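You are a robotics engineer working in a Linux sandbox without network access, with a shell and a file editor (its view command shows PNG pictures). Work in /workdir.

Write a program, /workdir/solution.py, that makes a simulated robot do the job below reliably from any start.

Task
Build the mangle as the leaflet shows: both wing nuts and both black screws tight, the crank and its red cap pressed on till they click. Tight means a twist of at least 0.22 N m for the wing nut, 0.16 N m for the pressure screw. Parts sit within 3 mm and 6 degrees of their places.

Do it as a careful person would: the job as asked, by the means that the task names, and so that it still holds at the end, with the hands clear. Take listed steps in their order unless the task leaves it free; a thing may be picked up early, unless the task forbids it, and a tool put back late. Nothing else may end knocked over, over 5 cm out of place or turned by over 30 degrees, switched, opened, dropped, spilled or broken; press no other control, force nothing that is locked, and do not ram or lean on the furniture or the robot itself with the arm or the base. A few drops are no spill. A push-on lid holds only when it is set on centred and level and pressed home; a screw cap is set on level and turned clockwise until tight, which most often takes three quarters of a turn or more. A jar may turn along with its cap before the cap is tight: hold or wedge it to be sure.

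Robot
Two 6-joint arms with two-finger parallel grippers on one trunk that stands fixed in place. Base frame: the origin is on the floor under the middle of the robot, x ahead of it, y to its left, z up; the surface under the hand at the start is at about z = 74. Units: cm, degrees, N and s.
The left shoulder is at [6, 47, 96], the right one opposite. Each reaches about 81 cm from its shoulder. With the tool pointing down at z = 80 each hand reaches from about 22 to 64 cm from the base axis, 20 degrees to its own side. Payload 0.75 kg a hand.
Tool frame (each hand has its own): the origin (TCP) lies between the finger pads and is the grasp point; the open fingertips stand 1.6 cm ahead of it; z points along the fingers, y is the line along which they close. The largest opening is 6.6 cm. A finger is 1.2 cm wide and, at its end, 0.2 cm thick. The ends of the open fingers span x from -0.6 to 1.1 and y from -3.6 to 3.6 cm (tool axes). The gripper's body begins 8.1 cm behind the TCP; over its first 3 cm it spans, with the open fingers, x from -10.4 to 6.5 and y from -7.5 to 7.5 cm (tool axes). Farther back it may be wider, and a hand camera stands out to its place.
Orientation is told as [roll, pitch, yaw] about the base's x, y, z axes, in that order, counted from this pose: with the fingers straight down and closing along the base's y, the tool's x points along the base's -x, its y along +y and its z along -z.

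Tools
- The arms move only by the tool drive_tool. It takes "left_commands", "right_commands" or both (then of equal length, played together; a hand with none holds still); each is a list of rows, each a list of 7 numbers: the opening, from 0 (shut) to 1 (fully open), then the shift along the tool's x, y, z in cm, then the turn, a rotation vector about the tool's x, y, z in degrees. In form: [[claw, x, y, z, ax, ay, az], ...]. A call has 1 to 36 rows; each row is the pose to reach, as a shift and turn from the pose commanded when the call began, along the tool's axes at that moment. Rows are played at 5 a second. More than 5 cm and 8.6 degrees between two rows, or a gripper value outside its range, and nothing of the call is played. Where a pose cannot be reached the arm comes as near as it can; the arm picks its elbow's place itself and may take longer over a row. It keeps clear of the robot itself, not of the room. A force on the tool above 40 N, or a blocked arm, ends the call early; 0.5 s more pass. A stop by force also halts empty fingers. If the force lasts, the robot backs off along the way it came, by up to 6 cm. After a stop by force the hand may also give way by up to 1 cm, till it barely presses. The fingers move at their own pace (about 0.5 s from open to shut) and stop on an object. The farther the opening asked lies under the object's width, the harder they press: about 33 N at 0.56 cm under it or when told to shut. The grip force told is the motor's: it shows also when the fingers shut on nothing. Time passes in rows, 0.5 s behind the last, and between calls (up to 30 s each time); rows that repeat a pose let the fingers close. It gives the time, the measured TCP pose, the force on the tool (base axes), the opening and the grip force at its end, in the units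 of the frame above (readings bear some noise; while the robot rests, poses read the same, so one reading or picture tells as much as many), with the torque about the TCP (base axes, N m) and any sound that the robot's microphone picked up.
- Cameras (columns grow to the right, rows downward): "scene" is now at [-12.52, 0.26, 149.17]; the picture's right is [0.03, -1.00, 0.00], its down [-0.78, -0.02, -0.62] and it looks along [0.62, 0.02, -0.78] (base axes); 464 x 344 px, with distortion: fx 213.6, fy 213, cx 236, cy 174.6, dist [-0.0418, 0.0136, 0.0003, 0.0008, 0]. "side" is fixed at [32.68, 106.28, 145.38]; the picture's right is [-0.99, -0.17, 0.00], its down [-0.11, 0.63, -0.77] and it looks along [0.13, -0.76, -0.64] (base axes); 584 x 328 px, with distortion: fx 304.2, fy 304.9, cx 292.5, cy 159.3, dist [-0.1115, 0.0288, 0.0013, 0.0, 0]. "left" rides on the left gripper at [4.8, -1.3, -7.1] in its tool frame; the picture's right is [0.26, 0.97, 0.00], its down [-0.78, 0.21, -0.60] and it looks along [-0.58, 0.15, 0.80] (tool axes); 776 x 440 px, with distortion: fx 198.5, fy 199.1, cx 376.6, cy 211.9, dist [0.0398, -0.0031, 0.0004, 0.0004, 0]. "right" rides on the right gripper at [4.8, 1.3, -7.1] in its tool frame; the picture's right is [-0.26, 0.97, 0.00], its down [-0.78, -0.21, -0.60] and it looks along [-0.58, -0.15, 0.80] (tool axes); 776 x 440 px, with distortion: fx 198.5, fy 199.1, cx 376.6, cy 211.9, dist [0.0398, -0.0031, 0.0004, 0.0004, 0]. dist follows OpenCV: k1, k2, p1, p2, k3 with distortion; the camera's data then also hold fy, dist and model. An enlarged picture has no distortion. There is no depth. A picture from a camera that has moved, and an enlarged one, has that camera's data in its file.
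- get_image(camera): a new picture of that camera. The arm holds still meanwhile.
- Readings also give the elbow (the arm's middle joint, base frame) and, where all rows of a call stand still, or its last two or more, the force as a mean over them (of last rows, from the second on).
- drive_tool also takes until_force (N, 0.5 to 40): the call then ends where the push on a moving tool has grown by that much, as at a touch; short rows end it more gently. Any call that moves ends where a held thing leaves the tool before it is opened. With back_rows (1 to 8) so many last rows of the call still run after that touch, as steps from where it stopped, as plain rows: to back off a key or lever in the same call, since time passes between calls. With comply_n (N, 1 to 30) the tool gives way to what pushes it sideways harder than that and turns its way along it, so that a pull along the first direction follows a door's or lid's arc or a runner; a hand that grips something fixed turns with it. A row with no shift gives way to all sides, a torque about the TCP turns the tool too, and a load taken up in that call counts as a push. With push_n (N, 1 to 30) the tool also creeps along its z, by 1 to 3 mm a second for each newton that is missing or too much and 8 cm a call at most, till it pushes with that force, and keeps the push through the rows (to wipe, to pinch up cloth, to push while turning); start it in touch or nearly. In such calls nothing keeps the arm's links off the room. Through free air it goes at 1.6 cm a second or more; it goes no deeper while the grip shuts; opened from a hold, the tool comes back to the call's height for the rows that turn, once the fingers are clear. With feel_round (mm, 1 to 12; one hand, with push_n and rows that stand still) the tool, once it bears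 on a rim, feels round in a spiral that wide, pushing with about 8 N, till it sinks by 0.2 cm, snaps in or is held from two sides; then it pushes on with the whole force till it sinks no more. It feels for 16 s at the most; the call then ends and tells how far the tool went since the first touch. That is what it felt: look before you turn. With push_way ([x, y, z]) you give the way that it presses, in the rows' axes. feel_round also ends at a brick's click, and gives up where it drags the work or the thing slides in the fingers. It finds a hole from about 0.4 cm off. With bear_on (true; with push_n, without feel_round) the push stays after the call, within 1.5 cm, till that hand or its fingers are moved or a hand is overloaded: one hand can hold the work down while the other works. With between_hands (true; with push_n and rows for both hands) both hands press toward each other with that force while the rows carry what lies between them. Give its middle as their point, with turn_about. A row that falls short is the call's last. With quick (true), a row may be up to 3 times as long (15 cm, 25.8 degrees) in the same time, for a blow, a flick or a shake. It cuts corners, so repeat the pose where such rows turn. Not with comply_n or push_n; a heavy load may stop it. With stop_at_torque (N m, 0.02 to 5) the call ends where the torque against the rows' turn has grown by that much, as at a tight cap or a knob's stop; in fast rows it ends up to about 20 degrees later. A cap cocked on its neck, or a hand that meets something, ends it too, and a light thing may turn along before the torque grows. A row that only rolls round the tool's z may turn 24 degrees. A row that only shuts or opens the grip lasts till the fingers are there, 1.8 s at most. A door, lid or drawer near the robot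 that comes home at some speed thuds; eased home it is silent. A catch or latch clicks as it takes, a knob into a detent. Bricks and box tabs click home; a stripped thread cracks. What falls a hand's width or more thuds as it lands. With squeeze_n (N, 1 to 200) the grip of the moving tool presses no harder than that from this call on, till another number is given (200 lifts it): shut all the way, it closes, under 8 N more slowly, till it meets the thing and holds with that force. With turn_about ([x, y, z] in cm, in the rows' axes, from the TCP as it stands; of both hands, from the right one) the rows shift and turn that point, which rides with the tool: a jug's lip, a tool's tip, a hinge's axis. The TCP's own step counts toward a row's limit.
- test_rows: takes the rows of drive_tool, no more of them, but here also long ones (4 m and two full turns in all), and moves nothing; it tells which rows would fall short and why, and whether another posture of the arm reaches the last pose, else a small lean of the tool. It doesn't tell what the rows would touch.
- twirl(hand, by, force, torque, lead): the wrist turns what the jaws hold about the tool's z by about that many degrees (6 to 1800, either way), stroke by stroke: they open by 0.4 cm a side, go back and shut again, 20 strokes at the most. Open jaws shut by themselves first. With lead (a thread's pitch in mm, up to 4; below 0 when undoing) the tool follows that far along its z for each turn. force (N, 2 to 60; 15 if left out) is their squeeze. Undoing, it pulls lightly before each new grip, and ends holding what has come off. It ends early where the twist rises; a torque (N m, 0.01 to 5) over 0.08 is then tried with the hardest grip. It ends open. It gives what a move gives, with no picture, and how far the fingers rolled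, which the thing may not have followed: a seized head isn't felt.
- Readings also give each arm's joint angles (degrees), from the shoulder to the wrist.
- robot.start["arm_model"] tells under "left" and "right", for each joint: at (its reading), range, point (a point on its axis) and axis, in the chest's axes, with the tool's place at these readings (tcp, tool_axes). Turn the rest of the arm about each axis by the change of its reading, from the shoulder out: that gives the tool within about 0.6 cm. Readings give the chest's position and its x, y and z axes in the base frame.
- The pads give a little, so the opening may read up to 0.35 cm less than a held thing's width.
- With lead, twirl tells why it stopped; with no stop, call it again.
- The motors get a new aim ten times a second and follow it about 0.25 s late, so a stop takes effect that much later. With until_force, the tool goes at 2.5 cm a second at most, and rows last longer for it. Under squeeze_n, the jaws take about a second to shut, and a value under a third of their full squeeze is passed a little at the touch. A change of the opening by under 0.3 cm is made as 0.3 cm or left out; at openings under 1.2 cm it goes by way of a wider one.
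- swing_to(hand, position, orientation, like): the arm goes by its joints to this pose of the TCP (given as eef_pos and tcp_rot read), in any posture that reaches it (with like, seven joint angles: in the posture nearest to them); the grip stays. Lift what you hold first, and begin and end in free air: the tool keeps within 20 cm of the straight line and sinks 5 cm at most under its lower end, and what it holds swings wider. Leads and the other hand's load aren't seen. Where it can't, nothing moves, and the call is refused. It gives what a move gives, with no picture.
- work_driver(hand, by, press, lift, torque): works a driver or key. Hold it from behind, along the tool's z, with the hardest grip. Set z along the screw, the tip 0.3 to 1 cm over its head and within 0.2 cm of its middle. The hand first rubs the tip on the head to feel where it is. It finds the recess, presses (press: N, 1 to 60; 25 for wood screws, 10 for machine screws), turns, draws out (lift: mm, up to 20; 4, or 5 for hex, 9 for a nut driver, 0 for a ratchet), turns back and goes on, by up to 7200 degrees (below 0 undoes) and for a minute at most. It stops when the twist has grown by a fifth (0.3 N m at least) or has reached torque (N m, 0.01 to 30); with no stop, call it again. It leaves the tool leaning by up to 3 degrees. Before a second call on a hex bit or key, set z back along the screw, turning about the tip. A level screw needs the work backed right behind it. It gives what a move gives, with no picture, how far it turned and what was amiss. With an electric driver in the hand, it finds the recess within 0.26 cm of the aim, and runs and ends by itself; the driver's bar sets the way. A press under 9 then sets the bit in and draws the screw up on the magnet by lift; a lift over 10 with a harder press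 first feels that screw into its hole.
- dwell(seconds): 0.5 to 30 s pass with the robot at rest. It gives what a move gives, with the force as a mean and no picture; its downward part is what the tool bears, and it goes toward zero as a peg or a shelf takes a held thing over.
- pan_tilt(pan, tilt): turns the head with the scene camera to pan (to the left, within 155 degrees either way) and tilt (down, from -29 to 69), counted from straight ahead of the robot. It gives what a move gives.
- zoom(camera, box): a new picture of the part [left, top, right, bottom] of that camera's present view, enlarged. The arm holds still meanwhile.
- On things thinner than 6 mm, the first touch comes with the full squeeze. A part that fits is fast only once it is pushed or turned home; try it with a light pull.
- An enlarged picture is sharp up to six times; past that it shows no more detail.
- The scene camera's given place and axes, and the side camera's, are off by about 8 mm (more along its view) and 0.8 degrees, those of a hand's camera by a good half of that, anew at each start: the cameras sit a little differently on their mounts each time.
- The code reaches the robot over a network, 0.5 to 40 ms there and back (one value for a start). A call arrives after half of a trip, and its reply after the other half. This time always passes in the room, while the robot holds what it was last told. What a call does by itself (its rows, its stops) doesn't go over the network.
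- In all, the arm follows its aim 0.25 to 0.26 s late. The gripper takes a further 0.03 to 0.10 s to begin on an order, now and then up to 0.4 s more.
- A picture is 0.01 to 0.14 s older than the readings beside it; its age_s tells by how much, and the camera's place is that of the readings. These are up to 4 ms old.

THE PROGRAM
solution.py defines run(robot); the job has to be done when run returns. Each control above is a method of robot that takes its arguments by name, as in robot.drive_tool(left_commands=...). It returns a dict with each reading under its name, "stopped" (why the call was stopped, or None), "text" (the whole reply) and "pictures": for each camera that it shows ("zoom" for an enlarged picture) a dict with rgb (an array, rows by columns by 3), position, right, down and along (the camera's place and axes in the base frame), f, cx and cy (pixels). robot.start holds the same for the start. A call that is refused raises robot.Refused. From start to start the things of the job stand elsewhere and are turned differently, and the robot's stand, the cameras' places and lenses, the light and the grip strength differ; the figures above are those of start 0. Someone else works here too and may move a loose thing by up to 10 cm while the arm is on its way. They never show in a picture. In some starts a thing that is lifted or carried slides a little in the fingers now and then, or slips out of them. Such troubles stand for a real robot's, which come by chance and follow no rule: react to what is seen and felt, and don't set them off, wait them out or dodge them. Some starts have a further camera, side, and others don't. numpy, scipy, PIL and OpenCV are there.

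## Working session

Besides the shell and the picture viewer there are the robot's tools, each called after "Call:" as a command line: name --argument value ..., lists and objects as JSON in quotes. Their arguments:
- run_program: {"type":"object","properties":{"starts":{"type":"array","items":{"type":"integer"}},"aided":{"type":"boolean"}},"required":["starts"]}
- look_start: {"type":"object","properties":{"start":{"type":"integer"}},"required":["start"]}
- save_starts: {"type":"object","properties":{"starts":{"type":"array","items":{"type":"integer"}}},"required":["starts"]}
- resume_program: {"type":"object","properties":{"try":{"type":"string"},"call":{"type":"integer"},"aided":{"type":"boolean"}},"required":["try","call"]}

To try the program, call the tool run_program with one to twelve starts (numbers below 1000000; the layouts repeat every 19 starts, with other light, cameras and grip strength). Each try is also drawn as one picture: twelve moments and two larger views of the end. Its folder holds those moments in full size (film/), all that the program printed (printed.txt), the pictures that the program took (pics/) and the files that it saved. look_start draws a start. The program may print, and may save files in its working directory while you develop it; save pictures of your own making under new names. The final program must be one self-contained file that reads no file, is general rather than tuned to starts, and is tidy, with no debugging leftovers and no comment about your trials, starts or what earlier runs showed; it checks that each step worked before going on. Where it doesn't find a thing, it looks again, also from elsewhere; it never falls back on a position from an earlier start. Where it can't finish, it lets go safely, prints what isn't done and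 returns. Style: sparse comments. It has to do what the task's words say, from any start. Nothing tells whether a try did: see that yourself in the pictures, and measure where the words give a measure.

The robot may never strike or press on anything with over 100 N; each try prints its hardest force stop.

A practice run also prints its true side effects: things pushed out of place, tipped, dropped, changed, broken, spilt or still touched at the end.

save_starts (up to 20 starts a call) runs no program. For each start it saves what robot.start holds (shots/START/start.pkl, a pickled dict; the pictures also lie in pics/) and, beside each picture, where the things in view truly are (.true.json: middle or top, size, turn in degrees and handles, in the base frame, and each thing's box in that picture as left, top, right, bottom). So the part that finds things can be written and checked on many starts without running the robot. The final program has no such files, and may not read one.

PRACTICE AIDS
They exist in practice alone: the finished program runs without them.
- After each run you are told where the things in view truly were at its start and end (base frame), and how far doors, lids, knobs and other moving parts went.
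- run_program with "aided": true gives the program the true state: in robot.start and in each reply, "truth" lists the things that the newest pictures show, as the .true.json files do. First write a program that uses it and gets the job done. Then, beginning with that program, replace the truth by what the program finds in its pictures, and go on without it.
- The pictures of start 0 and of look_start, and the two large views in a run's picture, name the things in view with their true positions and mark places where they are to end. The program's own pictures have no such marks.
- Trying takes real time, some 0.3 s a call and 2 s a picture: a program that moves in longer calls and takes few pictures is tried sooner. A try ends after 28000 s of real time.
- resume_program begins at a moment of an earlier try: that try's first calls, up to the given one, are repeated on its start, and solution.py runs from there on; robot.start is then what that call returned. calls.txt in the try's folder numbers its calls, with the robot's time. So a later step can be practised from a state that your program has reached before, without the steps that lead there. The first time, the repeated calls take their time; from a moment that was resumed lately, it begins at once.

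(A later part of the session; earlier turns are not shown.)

```bash
cd /workdir/dev; sed -n 1,330p job.py
```

```text
from walk import *

# ---------------------------------------------------------------- putting a thing in

SIDES = (-1, 1)
PRESS_Z, RED_Z, SPRING_Z, BUTTON_Z, BAR_TOP, COLLAR_X = 10.4, 10.04, 12.24, 14.38, POST_TOP + BAR, 12.23
SCREW_LOOSE, SCREW_TIGHT, PITCH = 16.5, 16.0, 0.125

# stroke, opening between strokes, the twist that is tight, the turns till then, height of the fingertips
WINDINGS = {'wing nut': (180, 4.2, 0.22, 6.1, 0.5), 'screw': (240, 4.4, 0.16, 4.0, KNOB_Z + 0.1)}


@dataclass
class Seat:
    """Where a thing goes in the frame. Along the way out: where it can first catch, where it is clear of all, and
    how far it may fall. Across that way: the play to search in, and the points of the thing that have to be true.
    Where the thing would hide its seat, that is looked at from aside (toward the camera, back, up, and rolled).
    A thing that goes in at a slant comes to rest in another pose."""
    T: np.ndarray
    entry: float
    hover: float
    drop: float = 0.0
    play: tuple = (0.65, 0.65)
    points: tuple = ((0, 0, 0),)
    level: bool = False
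    aside: tuple = None
    bite: float = 0.9
    rest: np.ndarray = None

    @property
    def home(self):
        return self.T if self.rest is None else self.rest


PAN_SEAT = Seat(shift(0, 0, FLOOR), 0.6, 3.0)


class Fitter(Walker):
    def loose(self, name):
        """The nearest thing of a kind that is not yet built in."""
        things = [t for t in self.world.all(name) if not t.within(self.world.frame)]
        if not things:
            raise Trouble(f'no {name} to be found')
        return min(things, key=lambda t: np.linalg.norm(t.T[:3, 3] - self.left.chain.base))

    def axes(self, seat):
        """The two directions across a seat's way out, and that way itself, in the base frame."""
        return self.world.frame.T[:3, [1, 2, 0] if seat.level else [0, 1, 2]].T

    def hovering(self, goal, seat):
        (ahead, y, z, roll), R = seat.aside or (0, 0, 0, 0), self.world.frame.T[:3, :3]
        place = goal[:3, 3] + seat.hover * self.axes(seat)[2] + R @ (0, y, z)
        return pose(place, rot(roll * R[:, 0]) @ goal[:3, :3]) @ shift(ahead, 0, 0)

    def seatings(self, thing, seat):
        """The grasps with which a thing can be put in: value, grasp, the thing's turn on its seat, the height to let go at."""
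        arm, frame, out = self.fitter(thing), self.world.frame, self.axes(seat)[2]
        cloud = self.world.cloud([thing])
        found, known = [], {}
        for G in grasps(thing.name):
            period, opening = thing.kind.period, min(span(thing.name, G) + 0.6, OPEN)
            spins = np.arange(0, 360, period) if period else np.array([0, 180]) - yaw_of(G[:, 1:])
            for spin in spins:
                goal = frame.T @ seat.T @ turn(0, 0, spin) @ G
                key = (np.round(goal, 2) + 0.0).tobytes()
                if key not in known:
                    known[key] = None
                    qs = [arm.solve(T, slack=0.5) for T in (goal, self.hovering(goal, seat))]
                    if all(q is not None and abs(q[4]) > 12 for q in qs):
                        rooms = ((h, arm.room(raised(goal, h, out), cloud, opening)) for h in np.arange(0, seat.drop + 0.01, 0.2))
                        known[key] = next(((-0.6 * h + 0.3 * min(r[0], 1.5) - (qs[0][5] / 140) ** 2, h) for h, r in rooms
                                           if r[0] > 0.4 and r[1] > 0.08), None)
                if known[key]:
                    found.append((known[key][0], G, spin, known[key][1]))
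        return found

    def fetch(self, thing, seat, rehearse=False):
        """Takes a thing in a way that suits its seat; gives the seat for this grasp, or None if the grasp failed."""
        arm, seatings = self.fitter(thing), self.seatings(thing, seat)
        if not seatings:
            raise Trouble(f'no way to put in the {thing.name}')
        best = max(s[0] for s in seatings)
        seatings = [s for s in seatings if s[0] > best - 2.0]
        takes = self.bring(thing, list({id(s[1]): s[1] for s in seatings}.values()))
        _, G, opening, spin, height = max(((value + s[0], G, opening, *s[2:]) for value, G, opening in takes
                                           for s in seatings if s[1] is G), key=lambda option: option[0])
        seat = replace(seat, T=seat.T @ turn(0, 0, spin), drop=height)
        self.log(f'fetch {thing.name} lean {angle(G[:3, 2], -EZ):.0f} height {height:.1f}')  #DBG
        if rehearse:
            self.use(arm)
            arm.travel(self.hovering(self.world.frame.T @ seat.T @ G, seat), 4.0)
            self.locate(arm)
        return seat if self.take(arm, thing, G, opening) else None

    def aim(self, thing, T):
        """The tool's pose that has a held thing at a place in the frame."""
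        return self.world.frame.T @ T @ inv(thing.seat)

    def sight_in(self, arm, thing):
        """Finds the frame and the held thing in the hand's pictures."""
        sight = self.recall(arm) if thing.name == 'pan' else self.locate(arm)
        self.holds(arm, thing, sight if thing.kind.size > 5 else None)

    def height(self, arm, goal, out=EZ):
        return (arm.T - goal)[:3, 3] @ out

    def work_in(self, arm, goal, seat):
        """Feeds a thing in by short steps, and rubs it round wherever it is held up. True once it is past its entry."""
        a, b, out = self.axes(seat)
        sizes, aim = [1.0, 1.3], seat.entry - 0.3
        for _ in range(12):
            arm.line(raised(goal, aim, out), 0.25, False)
            height = self.height(arm, goal, out)
            self.log(f'  feed {aim - seat.entry:.2f} {self.axes(seat) @ (arm.T - raised(goal, seat.entry, out))[:3, 3]} {gap(arm.T, goal)[1]:.1f} f {self.axes(seat) @ arm.force}')  #DBG
            if height >= seat.entry - seat.bite and height > aim + (0.17 if arm.force @ out > 4 else 0.33):
                if not sizes:
                    return False
                size = sizes.pop(0)
                arm.rub(raised(goal, aim, out), size * seat.play[0] * a, size * seat.play[1] * b)
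                height = self.height(arm, goal, out)
                self.log(f'  rubbed {self.axes(seat) @ (arm.T - raised(goal, seat.entry, out))[:3, 3]} {gap(arm.T, goal)[1]:.1f} f {self.axes(seat) @ arm.force}')  #DBG
            if height < seat.entry - seat.bite:
                return True
            aim = min(height, seat.entry + 0.1) - 0.4
        return False

    def find_shaft(self, arm):
        """Where the end of the drive roller's shaft is across the frame."""
        frame, roller, end = self.world.frame, self.world.all('drive roller')[0], (15.0, 0, 0)
        sight = arm.look(apply(roller.T, end), 2.0)
        fit = self.world.track(sight, roller, spread(0.1, 0.15, 0.15, 0.02, 0.02, 0.02), 0.25)
        found = apply(inv(frame.T) @ sight.camera @ fit.T, end)
        self.log(f'shaft {fit.score:.2f} n {fit.count} {found}', sight, [roller], fit)  #DBG
        return found[1:] if fit.score > 0.3 else (0, DRIVE_Z)

    def suits(self, arm, thing, seat):
        """Whether a thing can be put in as it now sits in the hand."""
        if (gap(inv(thing.seat), thing.grasp) < np.array([0.5, 7])).all():
            return True
        goal, out = self.aim(thing, seat.T), self.axes(seat)[2]
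        room = arm.room(raised(goal, seat.drop, out), self.world.cloud([thing]), min(arm.opening + 0.6, OPEN))
        return room[0] > 0.3 and room[1] > 0.03 and all(arm.solve(raised(goal, h, out), slack=0.4) is not None for h in (0, seat.hover))

    def thread(self, arm, thing, seat):
        """Brings a held thing to its seat, lines it up and works it in past its entry; gives the tool's goal or None."""
        out = self.axes(seat)[2]
        arm.travel(self.hovering(self.aim(thing, seat.T), seat))
        self.sight_in(arm, thing)
        if seat.level:
            seat.T[1:3, 3] = self.find_shaft(arm)
        for attempt, hop in enumerate((0, 0.2, -0.2, 0.4, -0.4)):
            if not self.suits(arm, thing, seat):
                return None
            if seat.aside and not attempt:
                arm.line(raised(self.aim(thing, seat.T), seat.entry + 2.2, out))
            arm.line(raised(self.aim(thing, seat.T), seat.entry + 0.7, out), 1.0)
            (self.holds if seat.aside else self.sight_in)(arm, thing)
            goal = self.aim(thing, seat.T)
            goal = raised(goal, hop, np.cross(goal[:3, 1], out))
            arm.settle(raised(goal, seat.entry + 0.3, out), 0.07, apply(thing.seat, seat.points), 4, out)
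            self.log(f'  settle {arm.misses}')  #DBG
            self.truth(arm, thing)  #DBG
            if self.work_in(arm, goal, seat):
                self.truth(arm, thing)  #DBG
                return goal
        arm.line(raised(goal, seat.entry + 1.5, out))
        return None

    def lower(self, arm, goal, end, out=EZ):
        """Moves the tool in to a distance from a goal, in stages, as long as nothing holds it up."""
        start = self.height(arm, goal, out)
        for height in np.linspace(start, end, math.ceil(max(start - end, 0) / 1.5) + 1)[1:]:
            arm.line(raised(goal, height, out), 0.4, False)
            self.log(f'  lower {height:.2f} {self.world.frame.T[:3, :3].T @ (arm.T - raised(goal, height, out))[:3, 3]} f {arm.force}')  #DBG
            if self.height(arm, goal, out) > height + 0.6:
                break

    def release(self, arm, thing, T, lift=None):
        """Lets go of a thing that belongs at T in the frame, and draws the hand up or back."""
        opening = min(span(thing.name, inv(thing.seat)) + 0.7, OPEN)
        thing.attach(self.world.frame, T)
        with suppress(Bump, Lost):
            arm.relax()
        arm.grip(opening)
        arm.line(backed(arm.T, 4) if lift is None else self.above(arm, arm.T, lift))

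    def seated(self, arm, thing, seat, turns=(0,), within=0.65):
        """Checks in pictures that a thing sits at its seat; where it does not, finds how it lies."""
        T, out = thing.seat, EX if seat.level else EZ
        period = thing.kind.period if len(turns) > 1 else 0
        perches = [pose(h * out) @ T for h in np.linspace(0, seat.entry, 2 + int(seat.entry / 1.5))]
        for guesses in ([T @ turn(0, 0, a) for a in turns[1:]], [P @ turn(0, 0, a) for P in perches for a in turns]):
            score = self.inspect(arm, thing, guesses)
            found = thing.seat @ turn(0, 0, yaw_of(inv(thing.seat) @ T) if period or not thing.kind.period else 0)
            off = np.abs(apply(found, thing.shape.vertices) - apply(T, thing.shape.vertices)).max()
            self.truth(arm, thing)  #DBG
            self.stack(arm)  #DBG
            self.log(f'seated {thing.name} {score:.2f} off {off:.2f}')  #DBG
            if score > (0.36 if len(guesses) >= len(turns) else 0.42) and off < within:
                thing.seat = pose(T[:3, 3], thing.seat[:3, :3]) if period else T
                return True
            if len(guesses) < len(turns):
                thing.seat = T
                if 'roller' in thing.name:
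                    self.face(arm, thing.T[:3, 3], 26, 40, bearing=yaw_of(self.world.frame.T) + 90)
        if score > 0.36 or self.recover(thing):
            return False
        self.tell(f'The {thing.name} is hard to see at its seat, and lies nowhere else.')
        thing.attach(self.world.frame, T)
        return True

    def fit(self, name, seat, finish, adjust=None):
        """Takes a thing of a kind, works it into its seat and finishes there; begins anew where a step fails."""
        frame, thing, plan = self.world.frame, self.loose(name), None
        arm, plain = self.fitter(thing), name not in ('wing nut', 'crank', 'cap')

        def action():
            nonlocal plan
            if plain and plan and not thing.carried_by(arm) and gap(thing.T, frame.T @ plan.home)[0] < 1.5:
                self.use(arm)
                arm.travel(self.hovering(frame.T @ plan.T @ thing.grasp, replace(plan, hover=plan.hover + 2)))
                thing.attach(frame, plan.home)
                if self.seated(arm, thing, plan):
                    return True
            if plan is None or not thing.carried_by(arm):
                plan = self.fetch(thing, seat, seat.aside and name != 'cap')
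                if plan is None:
                    return False
                plan = adjust(thing, plan) if adjust else plan
            try:
                goal = None
                with suppress(Barred):
                    goal = self.thread(arm, thing, plan)
                if goal is not None:
                    return finish(arm, thing, plan, goal)
            except Lost as lost:
                if lost.args or thing.host is not arm or gap(arm.trail @ thing.seat, frame.T @ plan.T)[0] > plan.hover + 1:
                    raise
                self.tell(f'The {name} has slipped from the fingers at its seat.')
                self.release(arm, thing, plan.home)
                return self.seated(arm, thing, plan) and plain
            self.put_back(arm, thing)
            return False
        self.persist(thing, action, 'put in')

    def let_down(self, arm, thing, seat, goal):
        self.lower(arm, goal, seat.drop or -0.1)
        if self.height(arm, goal) > seat.drop + 0.8:
            arm.line(raised(goal, seat.hover))
            return False
        self.release(arm, thing, seat.T, max(seat.hover - seat.drop - 2, 3))
        if seat.aside:
            arm.line(self.hovering(goal, replace(seat, hover=seat.hover + 2)))
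        return self.seated(arm, thing, seat)

    def press(self, arm, goal, out, most):
        """Pushes toward a goal, harder and harder, till it clicks."""
        with suppress(Bump):
            for force in range(6, most + 1, 3):
                if arm.clicks or self.height(arm, goal, out) < -0.7:
                    break
                arm.push(raised(goal, self.height(arm, goal, out) - 0.1, out), -out, force)
                self.log(f'  push {force} {self.world.frame.T[:3, :3].T @ (arm.T - goal)[:3, 3]} {gap(arm.T, goal)[1]:.1f} f {self.world.frame.T[:3, :3].T @ arm.force}')  #DBG
        arm.push(arm.T, -out, 0)

    def press_home(self, arm, thing, seat, goal):
        """Presses a thing on the shaft; where the pads would slip first, the fingertips press on its face."""
        out, arm.clicks = self.axes(seat)[2], 0
        face, narrow = (HUB, 1.7) if thing.name == 'crank' else (thing.kind.high[2], 0.0)
        tips = raised(goal, face - apply(inv(thing.seat), FINGERS[0].vertices)[:, 2].min(), out)
        self.lower(arm, goal, 0.3, out)
        self.press(arm, goal, out, 18)
        self.release(arm, thing, seat.T)
        for _ in range(4):
            if not arm.clicks:
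                arm.grip(narrow)
                arm.line(raised(tips, 1.2, out))
                arm.settle(raised(tips, 0.8, out), 0.1, tries=3, up=out)
                self.lower(arm, tips, 0.1, out)
                self.press(arm, tips, out, 39)
                arm.line(backed(arm.T, 3))
            if arm.clicks:
                return True
            if not self.seated(arm, thing, seat) and not thing.within(self.world.frame):
                return False
        raise Trouble(f'the {thing.name} does not click')

    def wind(self, thing, pads):
        """Turns a held nut or screw stroke by stroke; gives the turns made, and whether it has come tight."""
        arm, (stroke, wide, tight, expected, _), idle, turned = self.left, WINDINGS[thing.name], [], 0.0
        start = arm.chain.sign * arm.q[5]

        def done():
            return arm.chain.sign * arm.q[5] - start

        while turned < 360 * (expected + 2):
            if arm.roll(stroke - done(), stop_at_torque=0.45 * tight)['stopped']:
                arm.grip(0, 40)
                for _ in range(12):
                    arm.send([arm.command @ turn(0, 0, 2.5)] * 2)
                    self.log(f'  step {done():.1f} {arm.moment[2] - np.median(idle or [0.08]):.2f} f {arm.force} o {arm.opening}')  #DBG
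                    if arm.moment[2] - np.median(idle or [0.08]) > 1.4 * tight:
                        return (turned + done()) / 360, True
                if done() < stroke - 20:
                    continue
            else:
                idle = (idle + [arm.moment[2]])[:5]
            self.log(f'  stroke {turned + done():.0f} m {arm.moment[2]} f {arm.force} o {arm.opening} {arm.T[:3, 3] - pads(turned / 360)}')  #DBG
            back = stroke * round(done() / stroke)
            turned, start = turned + done(), start + done() - back
            if abs(arm.force[2]) > 4:
                arm.relax()
            arm.grip(wide)
            arm.roll(-back)
            goal = pose(pads(turned / 360), arm.T[:3, :3])
            if arm.miss(goal, [(0, 0, 0)]) > 0.2:
                arm.settle(goal, 0.15, tries=2)
            arm.grip(0, 15)
        return turned / 360, False

    def tighten(self, thing, foot):
        """Winds a nut or a screw down to a place. Unless it comes tight after the due turns, a picture has to show it there."""
        arm, frame, total = self.left, self.world.frame, 0.0
        stroke, wide, _, expected, tip = WINDINGS[thing.name]

        def pads(turns):
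            return apply(frame.T, foot + (0, 0, tip + TIP + PITCH * max(expected - total - turns, 0) * (thing.name == 'screw')))

        def action():
            nonlocal total
```

```bash
cd /workdir/dev; sed -n 330,667p job.py
```

```text
            nonlocal total
            if not thing.within(frame) and not thing.carried_by(arm):
                raise Trouble(f'the {thing.name} has come off')
            if not thing.carried_by(arm):
                self.use(arm)
                T = self.rolled(pose(pads(0), DOWN), -stroke / 2)
                T = turn(0, 0, -wrap(yaw_of(T[:, 1:]) - yaw_of(thing.T[:, 1:]), thing.kind.period) * (thing.name != 'screw')) @ T
                arm.travel(backed(pose(pads(0), T[:3, :3]), 5), wide + 0.2)
                self.locate(arm)
                T = pose(pads(0), T[:3, :3])
                arm.line(backed(T, 1.5))
                arm.settle(T, 0.1, tries=3)
                arm.grip(0, 15)
                arm.line(raised(arm.T, -0.2))
            thing.attach(frame, flat(*foot, yaw_of(inv(frame.T) @ thing.T)))
            before = yaw_of(inv(thing.T) @ arm.T)
            turns, tight = self.wind(thing, pads)
            total += turns
            self.log(f'turns {turns:.2f} {tight}')  #DBG
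            arm.relax()
            arm.grip(wide)
            thing.seat = flat(*foot, yaw_of(inv(frame.T) @ arm.T) - before + 30 * (thing.name != 'screw'))
            arm.line(self.above(arm, arm.T, 4.0))
            self.stack(arm)  #DBG
            return tight and (abs(total - expected) < 1 or self.seated(arm, thing, Seat(thing.seat, 0.7, 4.0), (0, -20, 20), 0.4))
        self.persist(thing, action, 'tighten')

    def rolled(self, T, angle):
        """A pose turned about the tool's axis so that the left arm's last joint is at an angle."""
        arm = self.left
        P = next(P for P in (T, T @ turn(0, 0, 90)) if arm.solve(P) is not None)
        return P @ turn(0, 0, angle - arm.chain.sign * arm.solve(P)[5])

    def stack(self, arm):  #DBG
        if 'truth' in arm.reply:  #DBG
            import harness  #DBG
            self.log('stack ' + harness.report(arm.reply['truth']))  #DBG

    def truth(self, arm, thing):  #DBG
        items = arm.reply.get('truth', [])  #DBG
        if items:  #DBG
            mid = apply(thing.T, (thing.kind.low + thing.kind.high) / 2) + (self.world.frame.T[:3, 3] * (-1, -1, 0))  #DBG
            frame = [x['centre'] for x in items if 'frame' in x['name']]  #DBG
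            for x in items:  #DBG
                off = np.array(x['centre']) - np.array(frame[0]) * (1, 1, 0) - mid if frame else np.ones(3) * 9  #DBG
                if np.linalg.norm(off) < 1.5 and abs(max(x['size']) - max(thing.kind.high - thing.kind.low)) < 0.4:  #DBG
                    self.log(f'     truth {x["name"]} off {self.world.frame.T[:3, :3].T @ off} yaw {x["yaw"]} tilt {x["tilt"]}')  #DBG


# ---------------------------------------------------------------- the leaflet's steps

class Job(Fitter):
    def prepare(self):
        frame, bar, pan = self.world.frame, self.loose('top bar'), self.loose('pan')
        ahead = state_of(frame.T) - (max(frame.T[0, 3] - 35, 0), 0, 0)
        self.park(bar, ahead)
        if not self.seatings(pan, PAN_SEAT):
            self.bring(pan, grasps('pan'))
            self.park(pan, ahead)
            self.walk_frame()

    def put_pan(self):
        """The pan goes in by one corner first, which finds the corner of the rim."""
        arm, frame, pan = self.left, self.world.frame, self.loose('pan')

        def action():
            if pan.carried_by(arm):
                x, y, _ = apply(inv(frame.T), pan.T[:3, 3])
                if abs(x) < 4 and -14 < y < 4:
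                    arm.line(shift(*-(y + 14) * frame.T[:3, 1]) @ arm.T)
                self.put_back(arm, pan)
                self.regain(frame)
            plan = self.fetch(pan, PAN_SEAT, rehearse=True)
            if plan is None:
                return False
            arm.travel(self.aim(pan, shift(0, -14, 3) @ plan.T))
            self.sight_in(arm, pan)
            k = np.sign((plan.T @ inv(pan.seat))[0, 2])
            corner = shift(k * 8.5, -5, FLOOR)

            def at(inward, height, tilt):
                lean = corner @ turn(4.5 * tilt, 3.2 * k * tilt, 0) @ inv(corner)
                return self.aim(pan, shift(-k * inward, inward, height) @ lean @ plan.T)
            for y in (14.5, 11.5, 8.5, 4.5, 0):
                goal = shift(*-y * frame.T[:3, 1]) @ at(0.3 if y else 0.45, 2.2, 1)
                arm.line(goal, 1.0)
                self.log(f'  pan in {y} {frame.T[:3, :3].T @ (arm.T - goal)[:3, 3]} {gap(arm.T, goal)[1]:.1f} f {arm.force}')  #DBG
                if gap(arm.T, goal)[0] > 1.5:
                    raise Bump
                arm.settle(goal, 0.3, tries=1)
            self.sight_in(arm, pan)
            arm.settle(at(0.45, 0.9, 1), 0.15, tries=2)
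            for step in ((0.45, 0.0, 1), (-0.5, 0.0, 1), (-0.5, -0.1, 0)):
                arm.trace([blend(arm.T, at(*step), s) for s in (0.25, 0.5, 0.75, 1)], False)
                self.log(f'  pan {step} {frame.T[:3, :3].T @ (arm.T - at(0, 0, step[2]))[:3, 3]} f {arm.force}')  #DBG
            self.release(arm, pan, plan.T, 4.0)
            done = self.seated(arm, pan, plan)
            arm.line(shift(*-12 * frame.T[:3, 1]) @ arm.T)
            return done
        self.persist(pan, action, 'put in')
        pan.shape = HOLLOW_PAN

    def put_pair(self, name, z, *args, **options):
        for k in SIDES:
            self.fit(name, Seat(shift(k * WALL_X, 0, z), *args, **options), self.let_down)

    def put_brass(self):
        self.put_pair('brass bearing', SLOT_FOOT, POST_TOP - SLOT_FOOT, 16.0, 6.0, (0.65, 0.2))

    def put_rollers(self):
        def finish(arm, roller, seat, goal):
            """The drive roller is left at the stop against which the crank will press it."""
            self.lower(arm, goal, 0.1)
            goal = pose(-0.3 * self.axes(seat)[0]) @ goal
            arm.line(raised(goal, 0.1), 0.15, False)
            return self.let_down(arm, roller, replace(seat, T=shift(-0.3, 0, 0) @ seat.T), goal)
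        self.fit('drive roller', Seat(shift(0.07, 0, DRIVE_Z), 1.3, 15.5, play=(0.65, 0.1)), finish)
        self.fit('blue roller', Seat(shift(0, 0, PRESS_Z), 2.5, 11.5, play=(0.3, 0.5)), self.let_down)

    def put_red(self):
        self.put_pair('red bearing', RED_Z, POST_TOP - RED_Z, 10.6, 2.4, (0.65, 0.2))

    def put_springs(self):
        self.put_pair('spring', SPRING_Z, 1.2, 8.4, 0.6, (0.45, 0.45), bite=0.55)

    def put_buttons(self):
        self.put_pair('button', BUTTON_Z, 0.72, 6.3, 0.4, (0.45, 0.45), bite=0.4)

    def put_bar(self):
        frame, studs = self.world.frame, [(k * WALL_X, k * STUD_Y, 0) for k in SIDES]

        def finish(arm, bar, seat, goal):
            """The bar is swung a little on its way down, in case one end is still on top of its stud."""
            heights = np.linspace(self.height(arm, goal), seat.entry - 1.4, 25)
            arm.trace([raised(goal, h) @ turn(0, 0, 2 * math.sin(n * math.pi / 4)) for n, h in enumerate(heights)], False)
            self.truth(arm, bar)  #DBG
            return self.let_down(arm, bar, seat, goal)
        self.fit('top bar', Seat(shift(0, 0, POST_TOP), STUD_TOP - POST_TOP, 6.0, points=studs, aside=(7, -6.5, 0, 0), bite=0.45), finish)
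        frame.shape, frame.merged = TOPPED_FRAME, self.world.all('top bar')

    def put_nuts(self):
        frame = self.world.frame

        def adjust(nut, seat):
            yaw = yaw_of(inv(frame.T) @ self.rolled(self.aim(nut, seat.T), -90) @ nut.seat)
            return replace(seat, T=flat(*seat.T[:3, 3], yaw))

        def finish(arm, nut, seat, goal):
            arm.line(raised(goal, 0.45), 0.25, False)
            self.tighten(nut, seat.T[:3, 3])
            return True
        for k in SIDES:
            self.fit('wing nut', Seat(shift(k * WALL_X, k * STUD_Y, BAR_TOP), STUD_TOP - BAR_TOP, 5.0, play=(0.45, 0.45), bite=0.7), finish, adjust)

    def plan_carry(self, screw, holes):
        """The arm, the grasp and the seat for standing a screw in the first of some holes that can be reached, or None."""
        frame, cloud = self.world.frame, self.world.cloud([screw])
        if screw.T[2, 2] > 0.99:
            candidates = [G for lean in LEANS + (54, 62) for G in shifting_grasps('screw', screw.T, lean)]
        else:
            candidates = turning_grasps('screw', screw.T, [0])
        every = [(value, arm, G, opening) for arm in (self.left, self.right) for value, G, opening in self.options(arm, screw, candidates)
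                 if arm.solve(raised(screw.T @ G, 4), slack=0.8) is not None
                 and (not screw.within(frame) or arm.solve(undoing(screw.T, screw.T @ G)[-1], arm.solve(screw.T @ G), 3) is not None)]
        for hole in holes:
            found = []
            for value, arm, G, opening in every:
                for spin in range(0, 360, 20):
                    T = hole @ turn(0, 0, spin)
                    there = self.rate(arm, frame.T @ T @ G, cloud, opening, hover=4.0)
                    if there is not None and arm.solve(raised(frame.T @ T @ G, 4.5), slack=1) is not None:
                        found.append((value + there + (arm is self.left), arm, G, opening, T))
            if found:
                return max(found, key=lambda f: f[0])[1:]
        return None

    def stand_screw(self, screw, holes):
        """Leaves a screw standing in the first of some holes; it goes by way of another, or of the table, if no arm reaches that far."""
        arm, T = None, None

        def action():
            nonlocal arm, T
            if arm is None or not screw.carried_by(arm):
                plan = self.plan_carry(screw, holes)
                if plan is None:
                    self.shift_thing(screw, lambda place: self.options(self.left, screw, turning_grasps('screw', place, [0]), place, True))
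                    return False
                arm, G, opening, T = plan
                self.log(f'carry by {arm.side} lean {angle(G[:3, 2], -EZ):.0f} to {T[:3, 3]}')  #DBG
                if not self.take(arm, screw, G, opening):
                    return False
            seat = Seat(T, BAR_TOP - SCREW_LOOSE, 4.2, play=(0.45, 0.45), bite=0.7)
            goal = self.thread(arm, screw, seat)
            if goal is None:
                if not self.suits(arm, screw, seat):
                    self.put_back(arm, screw)
                return False
            self.lower(arm, goal, -0.1)
            self.release(arm, screw, T, 3.0)
            return self.seated(arm, screw, seat, (0, -20, 20)) and gap(T, holes[0])[0] < 1
        self.persist(screw, action, 'put in')

    def put_screws(self):
        holes = [shift(k * WALL_X, 0, SCREW_LOOSE) for k in SIDES]
        for n in range(2):
            screw = self.loose('screw')
            self.stand_screw(screw, holes[n:])
            self.tighten(screw, np.r_[screw.seat[:2, 3], SCREW_TIGHT])

    def put_boards(self):
        """A board is set on its pins with the tongue raised, so that the hand keeps clear of the rollers and the bar."""
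        for k in (1, -1):
            T, holes = flat(0, k * BRACKET_PIN_Y, BRACKET_TOP, 90 + 90 * k), [(j * WALL_X, 0, 0) for j in SIDES]

            def finish(arm, board, seat, goal):
                self.holds(arm, board)  #DBG
                self.release(arm, board, T)
                arm.line(self.hovering(goal, replace(seat, hover=7.0)))
                return self.seated(arm, board, seat)
            self.fit('board', Seat(T @ shift(0, 0, 0.7) @ turn(16, 0, 0), 0.85, 4.0, 0.4, (0.9, 0.45), holes,
                                   aside=(0, 3.2 * k, 0.5, 14 * (k > 0)), bite=0.55, rest=T), finish)

    def put_crank(self):
        self.fit('crank', Seat(shift(COLLAR_X, 0, DRIVE_Z) @ turn(0, 90, 0), 3.1, 6.5, play=(0.5, 0.6), level=True, aside=(0, 2, 1.5, 0)), self.press_home)

    def put_cap(self):
        T = shift(COLLAR_X + HUB, 0, DRIVE_Z) @ turn(0, 90, 0) @ turn(0, 0, 90)
        self.fit('cap', Seat(T, 1.45, 5.0, play=(0.5, 0.6), level=True, aside=(0, 0, 2.5, 0), bite=0.7), self.press_home)

    def button_offset(self, k):
        """How far a button is off the middle between its posts, as seen from the side."""
        arm, frame = self.left if k < 0 else self.right, self.world.frame
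        button = max(self.world.all('button'), key=lambda b: k * b.seat[0, 3])
        button.seat, at = shift(k * WALL_X, 0, BUTTON_Z - 0.1), apply(frame.T, (k * WALL_X, 0, 14))
        self.face(arm, at, 15, 60, bearing=yaw_of(frame.T) + 90 * (k + 1))
        self.locate(arm)
        sight = arm.look(at, 3.5)
        fit = self.world.track(sight, button, spread(0.1, 0.3, 0.06, 3, 1.5, 0.1), 0.45)
        offset = apply(inv(frame.T) @ sight.camera @ fit.T, (0, 0, 0.75))[1]
        self.log(f'button {k} {fit.score:.2f} n {fit.count} {offset:.2f} {rotvec(inv(frame.T) @ sight.camera @ fit.T)}', sight, [button], fit)  #DBG
        self.stack(arm)  #DBG
        return offset

    def cage_roller(self, y):
        """Closes the fingers lightly round the blue roller, astride the bar, with their middle at a place across the frame."""
        arm, frame, cage = self.left, self.world.frame, grasp(0, y, PRESS_Z + 0.55, 0, 4)
        self.use(arm)
        arm.travel(raised(frame.T @ cage, 9.5), 5.0)
        self.locate(arm)
        goal = frame.T @ cage
        arm.line(raised(goal, 1.0))
        for _ in range(5):
            arm.line(goal)
            arm.send([arm.command])
            if (np.abs((inv(goal) @ arm.T)[:3, 3]) < (0.4, 0.04, 0.25)).all():
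                break
        arm.grip(0, 4)
        self.log(f'caged {y:.2f} {_} {rotvec(arm.T @ inv(goal))[2]:.1f} {frame.T[:3, :3].T @ (arm.T - goal)[:3, 3]} o {arm.opening} {arm.reply["left_finger_force"]}')  #DBG
        arm.grip(5.0)
        arm.line(raised(goal, 9.5))

    def level_bearing(self, k):
        """Presses two fingertips on the ledge that a red bearing makes outside its wall."""
        frame, opening = self.world.frame, 3.2
        cloud = self.world.cloud([t for t in self.world.things if t.name in IN_SLOTS])
        presses = [upright(k * (WALL_X + 0.7), 0, SPRING_Z + 0.2, 90 + 90 * k, lean) @ shift(0.15, 0, -TIP) for lean in (30, 38, 46)]
        ways = [(self.rate(arm, backed(frame.T @ P, 2), cloud, opening), arm, P) for arm in (self.left, self.right) for P in presses]
        ways = [way for way in ways if way[0] is not None]
        if not ways:
            raise Barred
        _, arm, P = max(ways, key=lambda way: way[0])
        self.use(arm)
        arm.travel(backed(frame.T @ P, 7), 4.6)
        self.locate(arm)
        goal, arm.claw = frame.T @ P, opening / OPEN
        arm.line(backed(raised(goal, 0.6), 1.5))
        arm.settle(backed(raised(goal, 0.6), 0.5), 0.1, tries=3)
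        arm.line(raised(goal, 0.6), 0.25, False)
        arm.line(raised(goal, -0.1), 0.25, False)
        for force in (3, 7):
            arm.push(raised(goal, self.height(arm, goal) - 0.05), -EZ, force)
            self.log(f'caged {k} {arm.side} {force} {frame.T[:3, :3].T @ (arm.T - goal)[:3, 3]} f {arm.force}')  #DBG
        arm.line(backed(raised(goal, 0.6), 1.0), 0.5, False)
        arm.line(backed(goal, 7))

    def right_springs(self):
        """The blue roller tends to lie off the crest of the other, and so to lever its springs against the posts."""
        aim, pressed = 0.0, False
        for attempt in range(18):
            offsets = np.array([self.button_offset(k) for k in SIDES])
            worst = np.abs(offsets).argmax()
            side = np.sign(offsets[worst])
            if abs(offsets[worst]) < (0.21 if attempt < 8 else 0.26):
                return
            pressed = side * offsets[1 - worst] < (-0.15 if pressed else 0.2)
            try:
                if pressed:
                    self.level_bearing(SIDES[worst])
                else:
                    aim = side * (min(side * aim + 0.07, 0.4) if side * aim > 0 else 0.15)
                    self.cage_roller(aim)
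            except (Bump, Barred):
                self.back_off()
        raise Trouble('the springs still lean')

    def withdraw(self):
        """Sets down what a hand still holds, and takes the hands out of the way."""
        for arm in sorted((self.left, self.right), key=lambda a: a is not self.busy):
            with suppress(Exception):
                for thing in [t for t in self.world.things if t.host is arm]:
                    self.put_back(arm, thing)
            with suppress(Exception):
                if arm.reply[arm.side + '_finger_force'] > 3:
                    arm.grip(arm.opening + 1.0)
                    arm.line(backed(arm.T, 3))
            with suppress(Exception):
                self.stand_aside(arm)


STEPS = (('survey', 'finding the parts'), ('prepare', 'making room'), ('put_pan', 'drip pan'),
         ('walk_frame', 'bringing the frame within reach'), ('put_brass', 'brass bearings'), ('put_rollers', 'rollers'),
         ('put_red', 'red bearings'), ('put_springs', 'springs'), ('put_buttons', 'buttons'), ('put_bar', 'top bar'),
         ('put_nuts', 'wing nuts'), ('put_screws', 'pressure screws'), ('put_boards', 'feed boards'),
         ('put_crank', 'crank'), ('put_cap', 'red cap'), ('right_springs', 'setting the springs upright'))


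def run(robot):
    job = Job(robot)
    for n, (step, name) in enumerate(STEPS):
        try:
            getattr(job, step)()
            job.tell(f'Done: {name}.')
        except Exception as trouble:
            print(f'Stopped ({trouble!r}). Not done: ' + ', '.join(what for _, what in STEPS[n:]) + '.')
            break
    else:
        print('The mangle is built.')
    job.withdraw()
```

```bash
cd /workdir/dev; cat arm.py
```

```text
from world import *

# ---------------------------------------------------------------- an arm

OPEN = 6.6
STIFFNESS = np.array([1.3, 8.0, 3.3, 1.1, 1.15, 0.3])  # N m for each degree


def upright(x, y, z, yaw=0.0, lean=0.0):
    """A tool pose with the fingers down, leaning back over the camera's side."""
    return pose((x, y, z), rot((0, 0, yaw)) @ rot((0, -lean, 0)) @ DOWN)


def raised(T, height, up=EZ):
    return pose(height * up) @ T


class Arm:
    """Moves one arm to true poses: it allows for the errors of its joints and for their sag and friction."""
    sigmas = np.array([0.4, 0.4, 0.5, 1.5, 2.0, 1.7, 0.8, 0.8, 0.8, 0.3, 0.3, 0.3])

    def __init__(self, robot, side, world):
        self.robot, self.side, self.world = robot, side, world
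        self.chain = Chain(robot.start, side)
        self.errors, self.doubt = np.zeros(12), np.diag(self.sigmas ** 2)
        self.fix = np.eye(4)
        self.bias, self.drift, self.stiction = np.zeros(6), np.zeros(6), np.ones(6)
        self.clicks, self.burden = 0, 0.0
        self.read(robot.start)
        self.command, self.adrift = self.chain.forward(self.q), True
        self.claw, self.trail = 1.0, self.command
        self.lens = View(robot.start['pictures'][side])
        self.told_mount = inv(read_pose(robot.start, side)) @ self.lens.told
        self.mount, self.tint = self.told_mount, None

    def read(self, reply):
        self.reply = reply
        self.q = np.array(reply[self.side + '_joint angles'])[[0, 1, 3, 4, 5, 6]]
        exact = self.chain.inverse(read_pose(reply, self.side), self.q)
        if exact is not None and np.abs(exact - self.q).max() < 8:
            self.q = exact
        self.opening = reply[self.side + '_opening']
        self.clicks += any(word in str(reply.get('heard')) for word in ('snap', 'click'))
        self.force = np.array(reply[self.side + '_ft_force'])
        self.moment = np.array(reply[self.side + '_moment'])
        return reply

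    # kinematics

    def footing(self):
        return pose(self.chain.base) @ twist(self.errors[6:]) @ pose(-self.chain.base)

    def forward(self, q):
        return self.footing() @ self.chain.forward(q + self.errors[:6])

    def rates(self, q):
        q = q + self.errors[:6]
        T = self.chain.forward(q)
        return np.c_[carry(pose(R=T[:3, :3].T)) @ self.chain.jacobian(q), carry(inv(T) @ pose(self.chain.base))]

    @property
    def T(self):
        return self.fix @ self.forward(self.q)

    def solve(self, T, near=None, slack=0.6, fixed=False):
        T = inv(self.fix @ self.footing() if fixed else self.footing()) @ T
        q = self.chain.inverse(T, None if near is None else near + self.errors[:6], slack)
        return None if q is None else q - self.errors[:6]

    def reaches(self, T):
        return self.solve(T, self.q, 0.3, True) is not None

    def spare(self, T):
        """How much farther the wrist could reach."""
        return self.chain.upper + self.chain.fore - np.linalg.norm(apply(T, (0, 0, -self.chain.hand)) - self.chain.base)

    # clearance

    def load(self):
        return [(t.kind, inv(self.T) @ t.T) for t in self.world.things if t.carried_by(self)]

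    def room(self, T, cloud, opening, load=()):
        """The clearance of the gripper's body, of the fingers and of the load at a tool pose."""
        near = cloud[((cloud - apply(T, (0, 0, -4))) ** 2).sum(1) < 24 ** 2]
        local = apply(inv(T), np.vstack([near, T[:3, 3] + 40]))
        corners = apply(T, np.vstack([BODY.vertices, (0, 0, TIP)]))
        body = min(BODY.distance(local).min(), corners[:-1, 2].min() - TABLE, (corners - DECK[2])[:, ::2].max(1).min())
        beside = np.c_[local[:, 0], np.abs(local[:, 1]) - opening / 2, local[:, 2]]
        beside = beside[(np.abs(beside - (0, 1, -3.5)) < (7, 6, 9.5)).all(1)]
        tips = FINGERS[0].distance(beside).min() if len(beside) else 4.0
        ends = np.vstack([FINGERS[0].solids[0] + (0, opening / 2, 0), FINGERS[1].solids[0] - (0, opening / 2, 0)])
        tips = min(tips, apply(T, ends)[:, 2].min() - TABLE + 0.4)
        held = 9.0
        for kind, seat in load:
            p = apply(inv(seat), local)
            held = min(held, apply(T @ seat, kind.cloud)[:, 2].min() - TABLE,
                       *(np.maximum(low - p, p - high).max(1).min() for low, high in kind.boxes))
        return np.array([body, tips, held])

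    def between(self, a, b, step=4.0, swing=7.0):
        n = max(1, math.ceil(np.abs(b - a).max() / swing))
        while True:
            qs = [a + (b - a) * i / n for i in range(n + 1)]
            poses = [self.chain.forward(q) for q in qs]
            worst = max(max(d / step, w / swing) for d, w in map(gap, poses, poses[1:]))
            if worst <= 1:
                return qs[1:]
            n = math.ceil(n * worst)

    def hoisted(self, q, height, draw=0.0):
        """Joint angles with the wrist raised to a height and drawn in as far as that needs."""
        T = self.chain.forward(q)
        w = apply(T, (0, 0, -self.chain.hand)) - self.chain.base
        z = max(w[2], height - self.chain.base[2])
        r = math.hypot(*w[:2])
        scale = max(min(r - draw, math.sqrt(max(59.5 ** 2 - z * z, 400))), min(r, 20)) / r
        return self.chain.inverse(pose(w * (scale, scale, 0) + (0, 0, z) - w) @ T, q)

    def reared(self, q, height):
        """Joint angles with the tool straight above where it was, and leaning toward the shoulder as far as that needs."""
        T = self.chain.forward(q)
        T = raised(T, max(height - apply(T, (0, 0, -self.chain.hand))[2], 0))
        axis = unit(np.cross(T[:3, 3] - self.chain.base, EZ))
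        poses = (pose(T[:3, 3], rot(lean * axis) @ T[:3, :3]) for lean in range(0, 40, 3))
        return next((self.chain.inverse(P, q) for P in poses if self.spare(P) > 1.0), None)

    def route(self, goal, opening):
        cloud, load = self.world.cloud(arm=self), self.load()

        def room(q):
            return self.room(self.forward(q), cloud, opening, load)

        ends = [(self.forward(q)[:3, 3], room(q)) for q in (self.q, goal)]

        def free(q, growth):
            p = self.forward(q)[:3, 3]
            need = np.min([np.minimum(r - 0.2 + growth * np.linalg.norm(p - at), 0.8 + 8 * growth) for at, r in ends], axis=0)
            return (room(q) >= need).all()

        lifts = (self.hoisted, self.reared, lambda q, z: self.hoisted(q, z, 6))
        tries = [[]] + [[lift(self.q, z), lift(goal, z)] for lift in lifts for z in range(102, 140, 4)]
        plain = sum(all(q is not None for q in stops) for stops in tries)
        rng = np.random.default_rng(0)
        for _ in range(60):
            tries.append([self.hoisted(q + rng.normal(0, [6, 0, 0, 0, 8, 10]), rng.uniform(104, 135), rng.uniform(0, 18))
                          for q in (self.q, goal)])
        tries = [stops for stops in tries if all(q is not None for q in stops)]
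        for growth, count in ((0.15, plain), (0.06, plain), (0.1, None), (0.02, None)):
            for stops in tries[:count]:
                path = [q for a, b in zip([self.q] + stops, stops + [goal]) if np.abs(a - b).max() > 0.05
                        for q in self.between(a, b)] or [goal]
                halves = [(a + b) / 2 for a, b in zip([self.q] + path, path)]
                if all(free(q, growth) for q in path[:-1] + halves):
                    return path
        raise Barred(f'no free way for the {self.side} arm')

    # motion

    def band(self, q):
        """The middle and the half width of the range in which a joint may rest off its command."""
        points, axes, T = self.chain.frames(q)
        weight = 2.5 * (points[2] - points[1]) + 1.5 * (points[3] - points[2]) + 10 * T[:3, 2]
        g = np.cross(weight, -EZ) @ axes[1] / 30
        hand = np.cross(T[:3, 2], -EZ) @ axes.T
        middle = np.array([0, 0.08 + 0.3 * g, 0.7, 0.4 * hand[3], 0.4 * hand[4], -0.05])
        half = np.array([0.22, 0.33 + 0.125 * abs(g), 0.63, 0.2, 0.25, 0.42])
        sag = self.burden * np.cross(axes, T[:3, 3] - points)[:, 2] / 100 / STIFFNESS
        return middle + self.bias + self.drift - sag, half * self.stiction

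    def send(self, poses, claws=None, **options):
        """Plays commanded poses; after a stop, the command is taken to be where the arm has got to."""
        claws = [self.claw] * len(poses) if claws is None else claws
        rows, last = [], self.command
        for T, claw in zip(poses, claws):
            d, w = gap(last, T)
            rolls = d < 1e-3 and angle(last[:3, 2], T[:3, 2]) < 0.01
            n = max(1, math.ceil(max(d / 4.9, w / (23.5 if rolls else 8.5))))
            rows += [(claw, blend(last, T, (i + 1) / n)) for i in range(n)]
            last = T
        for i in range(0, len(rows), 36):
            part, back = rows[i:i + 36], inv(self.command)
            steps = [[float(v) for v in (claw, *untwist(back @ T))] for claw, T in part]
            reply = self.read(self.robot.drive_tool(**{self.side + '_commands': steps}, **options))
            self.claw, self.trail = part[-1][0], self.T
            if reply['stopped']:
                line = [blend(a, b, s) for a, b in zip([self.command] + [T for _, T in part], [T for _, T in part])
                        for s in np.linspace(0, 1, 9)]
                here = self.chain.forward(self.q - self.band(self.q)[0])
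                self.command, self.adrift = min(line, key=lambda T: np.dot(gap(T, here), (1, 0.1))), True
                if 'now the measured one' in reply['stopped']:
                    self.command = read_pose(reply, self.side)
                if 'left the tool' in reply['stopped']:
                    self.trail = part[max(np.argmin([gap(T, here)[0] for _, T in part]) - 3, 0)][1]
                    raise Lost
                if 'passed its limit' in reply['stopped'] or 'blocked' in reply['stopped']:
                    raise Bump
                return reply
            self.command = part[-1][1]
            if self.opening < 0.08 and self.load():
                self.trail = part[0][1]
                raise Lost
            if 'out of reach' in reply['text']:
                self.command, self.adrift = self.chain.forward(self.q - self.band(self.q)[0]), True
                self.resync()
                raise Bump
        return reply

    def follow(self, path, learn=True, **options):
        """Takes the joints along a path, each led by as much as it lags."""
        aim = self.chain.inverse(self.command, self.q)
        lag = self.q - aim if aim is not None else self.band(self.q)[0]
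        length = gap(self.chain.forward(self.q), self.chain.forward(path[-1]))[0] + 0.1 * np.abs(path[-1] - self.q).max()
        self.drift *= math.exp(-length / 4)
        poses, way, last = [], np.zeros(6), self.q
        for q in path:
            middle, half = self.band(q)
            moves = np.abs(q - last) > 0.04
            way = np.where(moves, np.sign(q - last), way)
            lag = np.where(way != 0, middle - way * half, np.clip(lag, middle - 1.3 * half, middle + 1.3 * half))
            last = np.where(moves, q, last)
            poses.append(self.chain.forward(q - lag))
        reply = self.send(poses, **options)
        if learn and not reply['stopped']:
            miss = np.clip(np.where(way != 0, self.q - path[-1], 0), -0.8, 0.8)
            self.drift += 0.8 * miss
            if length > 3:
                self.bias += 0.1 * miss
                self.stiction = np.clip(self.stiction - 0.06 * way * miss / half * self.stiction, 0.4, 2.0)
        return reply

    def resync(self):
        """Tells the robot the command afresh."""
        q = self.chain.inverse(self.command, self.q)
        if q is not None:
            self.swing(q)

    def swing(self, q):
        T = self.chain.forward(q)
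        angles = Rotation.from_matrix(T[:3, :3] @ DOWN).as_euler('xyz', degrees=True)
        try:
            self.read(self.robot.swing_to(hand=self.side, position=T[:3, 3].tolist(), orientation=angles.tolist(),
                                          like=np.insert(q, 2, 0).tolist()))
            self.command, self.adrift = T, False
        except self.robot.Refused:
            pass

    def travel(self, T, opening=None, slack=0.6):
        """Goes to a pose by a free way."""
        goal = self.solve(T, slack=slack)
        if goal is None:
            raise Barred(f'out of the {self.side} arm\'s reach')
        path = self.route(goal, max(self.opening, opening or 0))
        self.fix = np.eye(4)
        if opening is not None:
            self.claw = opening / OPEN
        before = path[-2] if len(path) > 1 else self.q
        if self.follow(path[:-1] + [0.3 * before + 0.7 * goal, goal])['stopped']:
            raise Bump
        if self.adrift:
            self.resync()

    def line(self, T, step=2.0, learn=True, **options):
        """Goes straight to a pose."""
        start = self.T
        d, w = gap(start, T)
        n = max(1, math.ceil(max(d / step, w / 6)))
        return self.trace([blend(start, T, (i + 1) / n) for i in range(n)], learn, **options)

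    def trace(self, poses, learn=True, **options):
        path = [self.q]
        for T in poses:
            path.append(self.solve(T, path[-1], 0.15, True))
            if path[-1] is None:
                raise Barred(f'out of the {self.side} arm\'s reach')
        return self.follow(path[1:], learn, **options)

    def relax(self, share=1.0, **options):
        """Brings the command toward where the arm is, so that it neither presses nor creeps on."""
        self.send([blend(self.command, self.chain.forward(self.q - self.band(self.q)[0]), share)], **options)

    def push(self, T, way, force):
        """Leads the joints past a pose, at which the tool is held up, by as much as gives a force."""
        q = self.solve(T, self.q, 0.0, True)
        if q is None:
            raise Barred(f'out of the {self.side} arm\'s reach')
        J, (middle, half) = self.chain.jacobian(q), self.band(q)
        lead = np.degrees(force * way @ J[:3]) / 100 / STIFFNESS
        lead += half * np.tanh(2 * np.linalg.solve(J, np.r_[way, 0, 0, 0])) * min(force / 4, 1)
        most = 6.8 / np.linalg.norm(J[:3, 0])
        lead[0] = np.clip(lead[0], -most, most)
        goal = self.chain.forward(q - middle + lead)
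        return self.send([blend(self.command, goal, s) for s in (0.35, 0.7, 1, 1, 1)])

    def miss(self, T, points, up=EZ):
        """How far points of the tool are off a pose; the way along which it is to go counts less."""
        off = apply(T, points) - apply(self.T, points)
        return np.linalg.norm(off - 0.55 * np.outer(off @ up, up), axis=-1).max()

    def settle(self, T, tolerance=0.07, points=((0, 0, TIP),), tries=5, up=EZ):
        """Creeps to a pose until the given points of the tool are within a tolerance."""
        self.misses = []  #DBG
        for n in range(tries):
            self.misses.append(round(float(self.miss(T, points, up)), 2))  #DBG
            if self.miss(T, points, up) < tolerance * (1 + 0.25 * n) and gap(self.T, T)[1] < 1.0:
                return
            self.line(T)
        self.misses.append(round(float(self.miss(T, points, up)), 2))  #DBG

    def rub(self, T, a, b, turns=3):
        """Rubs round a pose in a widening spiral with the half axes a and b."""
        s = np.arange(1, 8 * turns + 1) / 8
        steps = (0.25 + 0.75 * s / turns)[:, None] * (np.outer(np.cos(2 * np.pi * s), a) + np.outer(np.sin(2 * np.pi * s), b))
        return self.trace([P for P in (pose(step) @ T for step in (*steps, -0.3 * a, 0 * a)) if self.reaches(P)], False)

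    def roll(self, degrees, **options):
        """Turns the last joint alone, clockwise as seen from behind the hand."""
        return self.send([self.command @ turn(0, 0, degrees * s) for s in (0.5, 1)], **options)

    def grip(self, opening, squeeze=None):
        self.claw = min(opening / OPEN, 1.0)
        return self.send([self.command], **({} if squeeze is None else {'squeeze_n': squeeze}))

    # the hand's camera

    def look(self, point=None, half=0.0):
        """A picture from the hand, enlarged round a point if that gains anything."""
        window = None
        if point is not None:
            p = apply(inv(self.T @ self.mount), point)
            ball = p + half * np.array([unit(np.cross(p, (math.cos(a), math.sin(a), 0))) for a in np.arange(8) * np.pi / 4])
            uv, size = self.lens.project(ball), np.array([self.lens.w, self.lens.h])
            zoom = min(5.0, *size / np.ptp(uv, axis=0))
            if zoom > 1.3 and p[2] > 1:
                low = np.clip((uv.min(0) + uv.max(0) - size / zoom) / 2, 0, size - size / zoom)
                window = [int(v) for v in (*low, *(low + size / zoom))]
        if window is None:
            picture = self.robot.get_image(camera=self.side)['pictures'][self.side]
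        else:
            picture = self.robot.zoom(camera=self.side, box=window)['pictures']['zoom']
        view = View(picture, self.tint)
        q = self.chain.inverse(view.told @ inv(self.told_mount), self.q)
        self.creep = None if q is None else q - self.q  #DBG
        if q is not None and 0.03 < np.abs(q - self.q).max() < 3:
            self.q = q
        return Sight(view, self, self.q, self.mount, fingers(inv(self.mount), self.opening))
```

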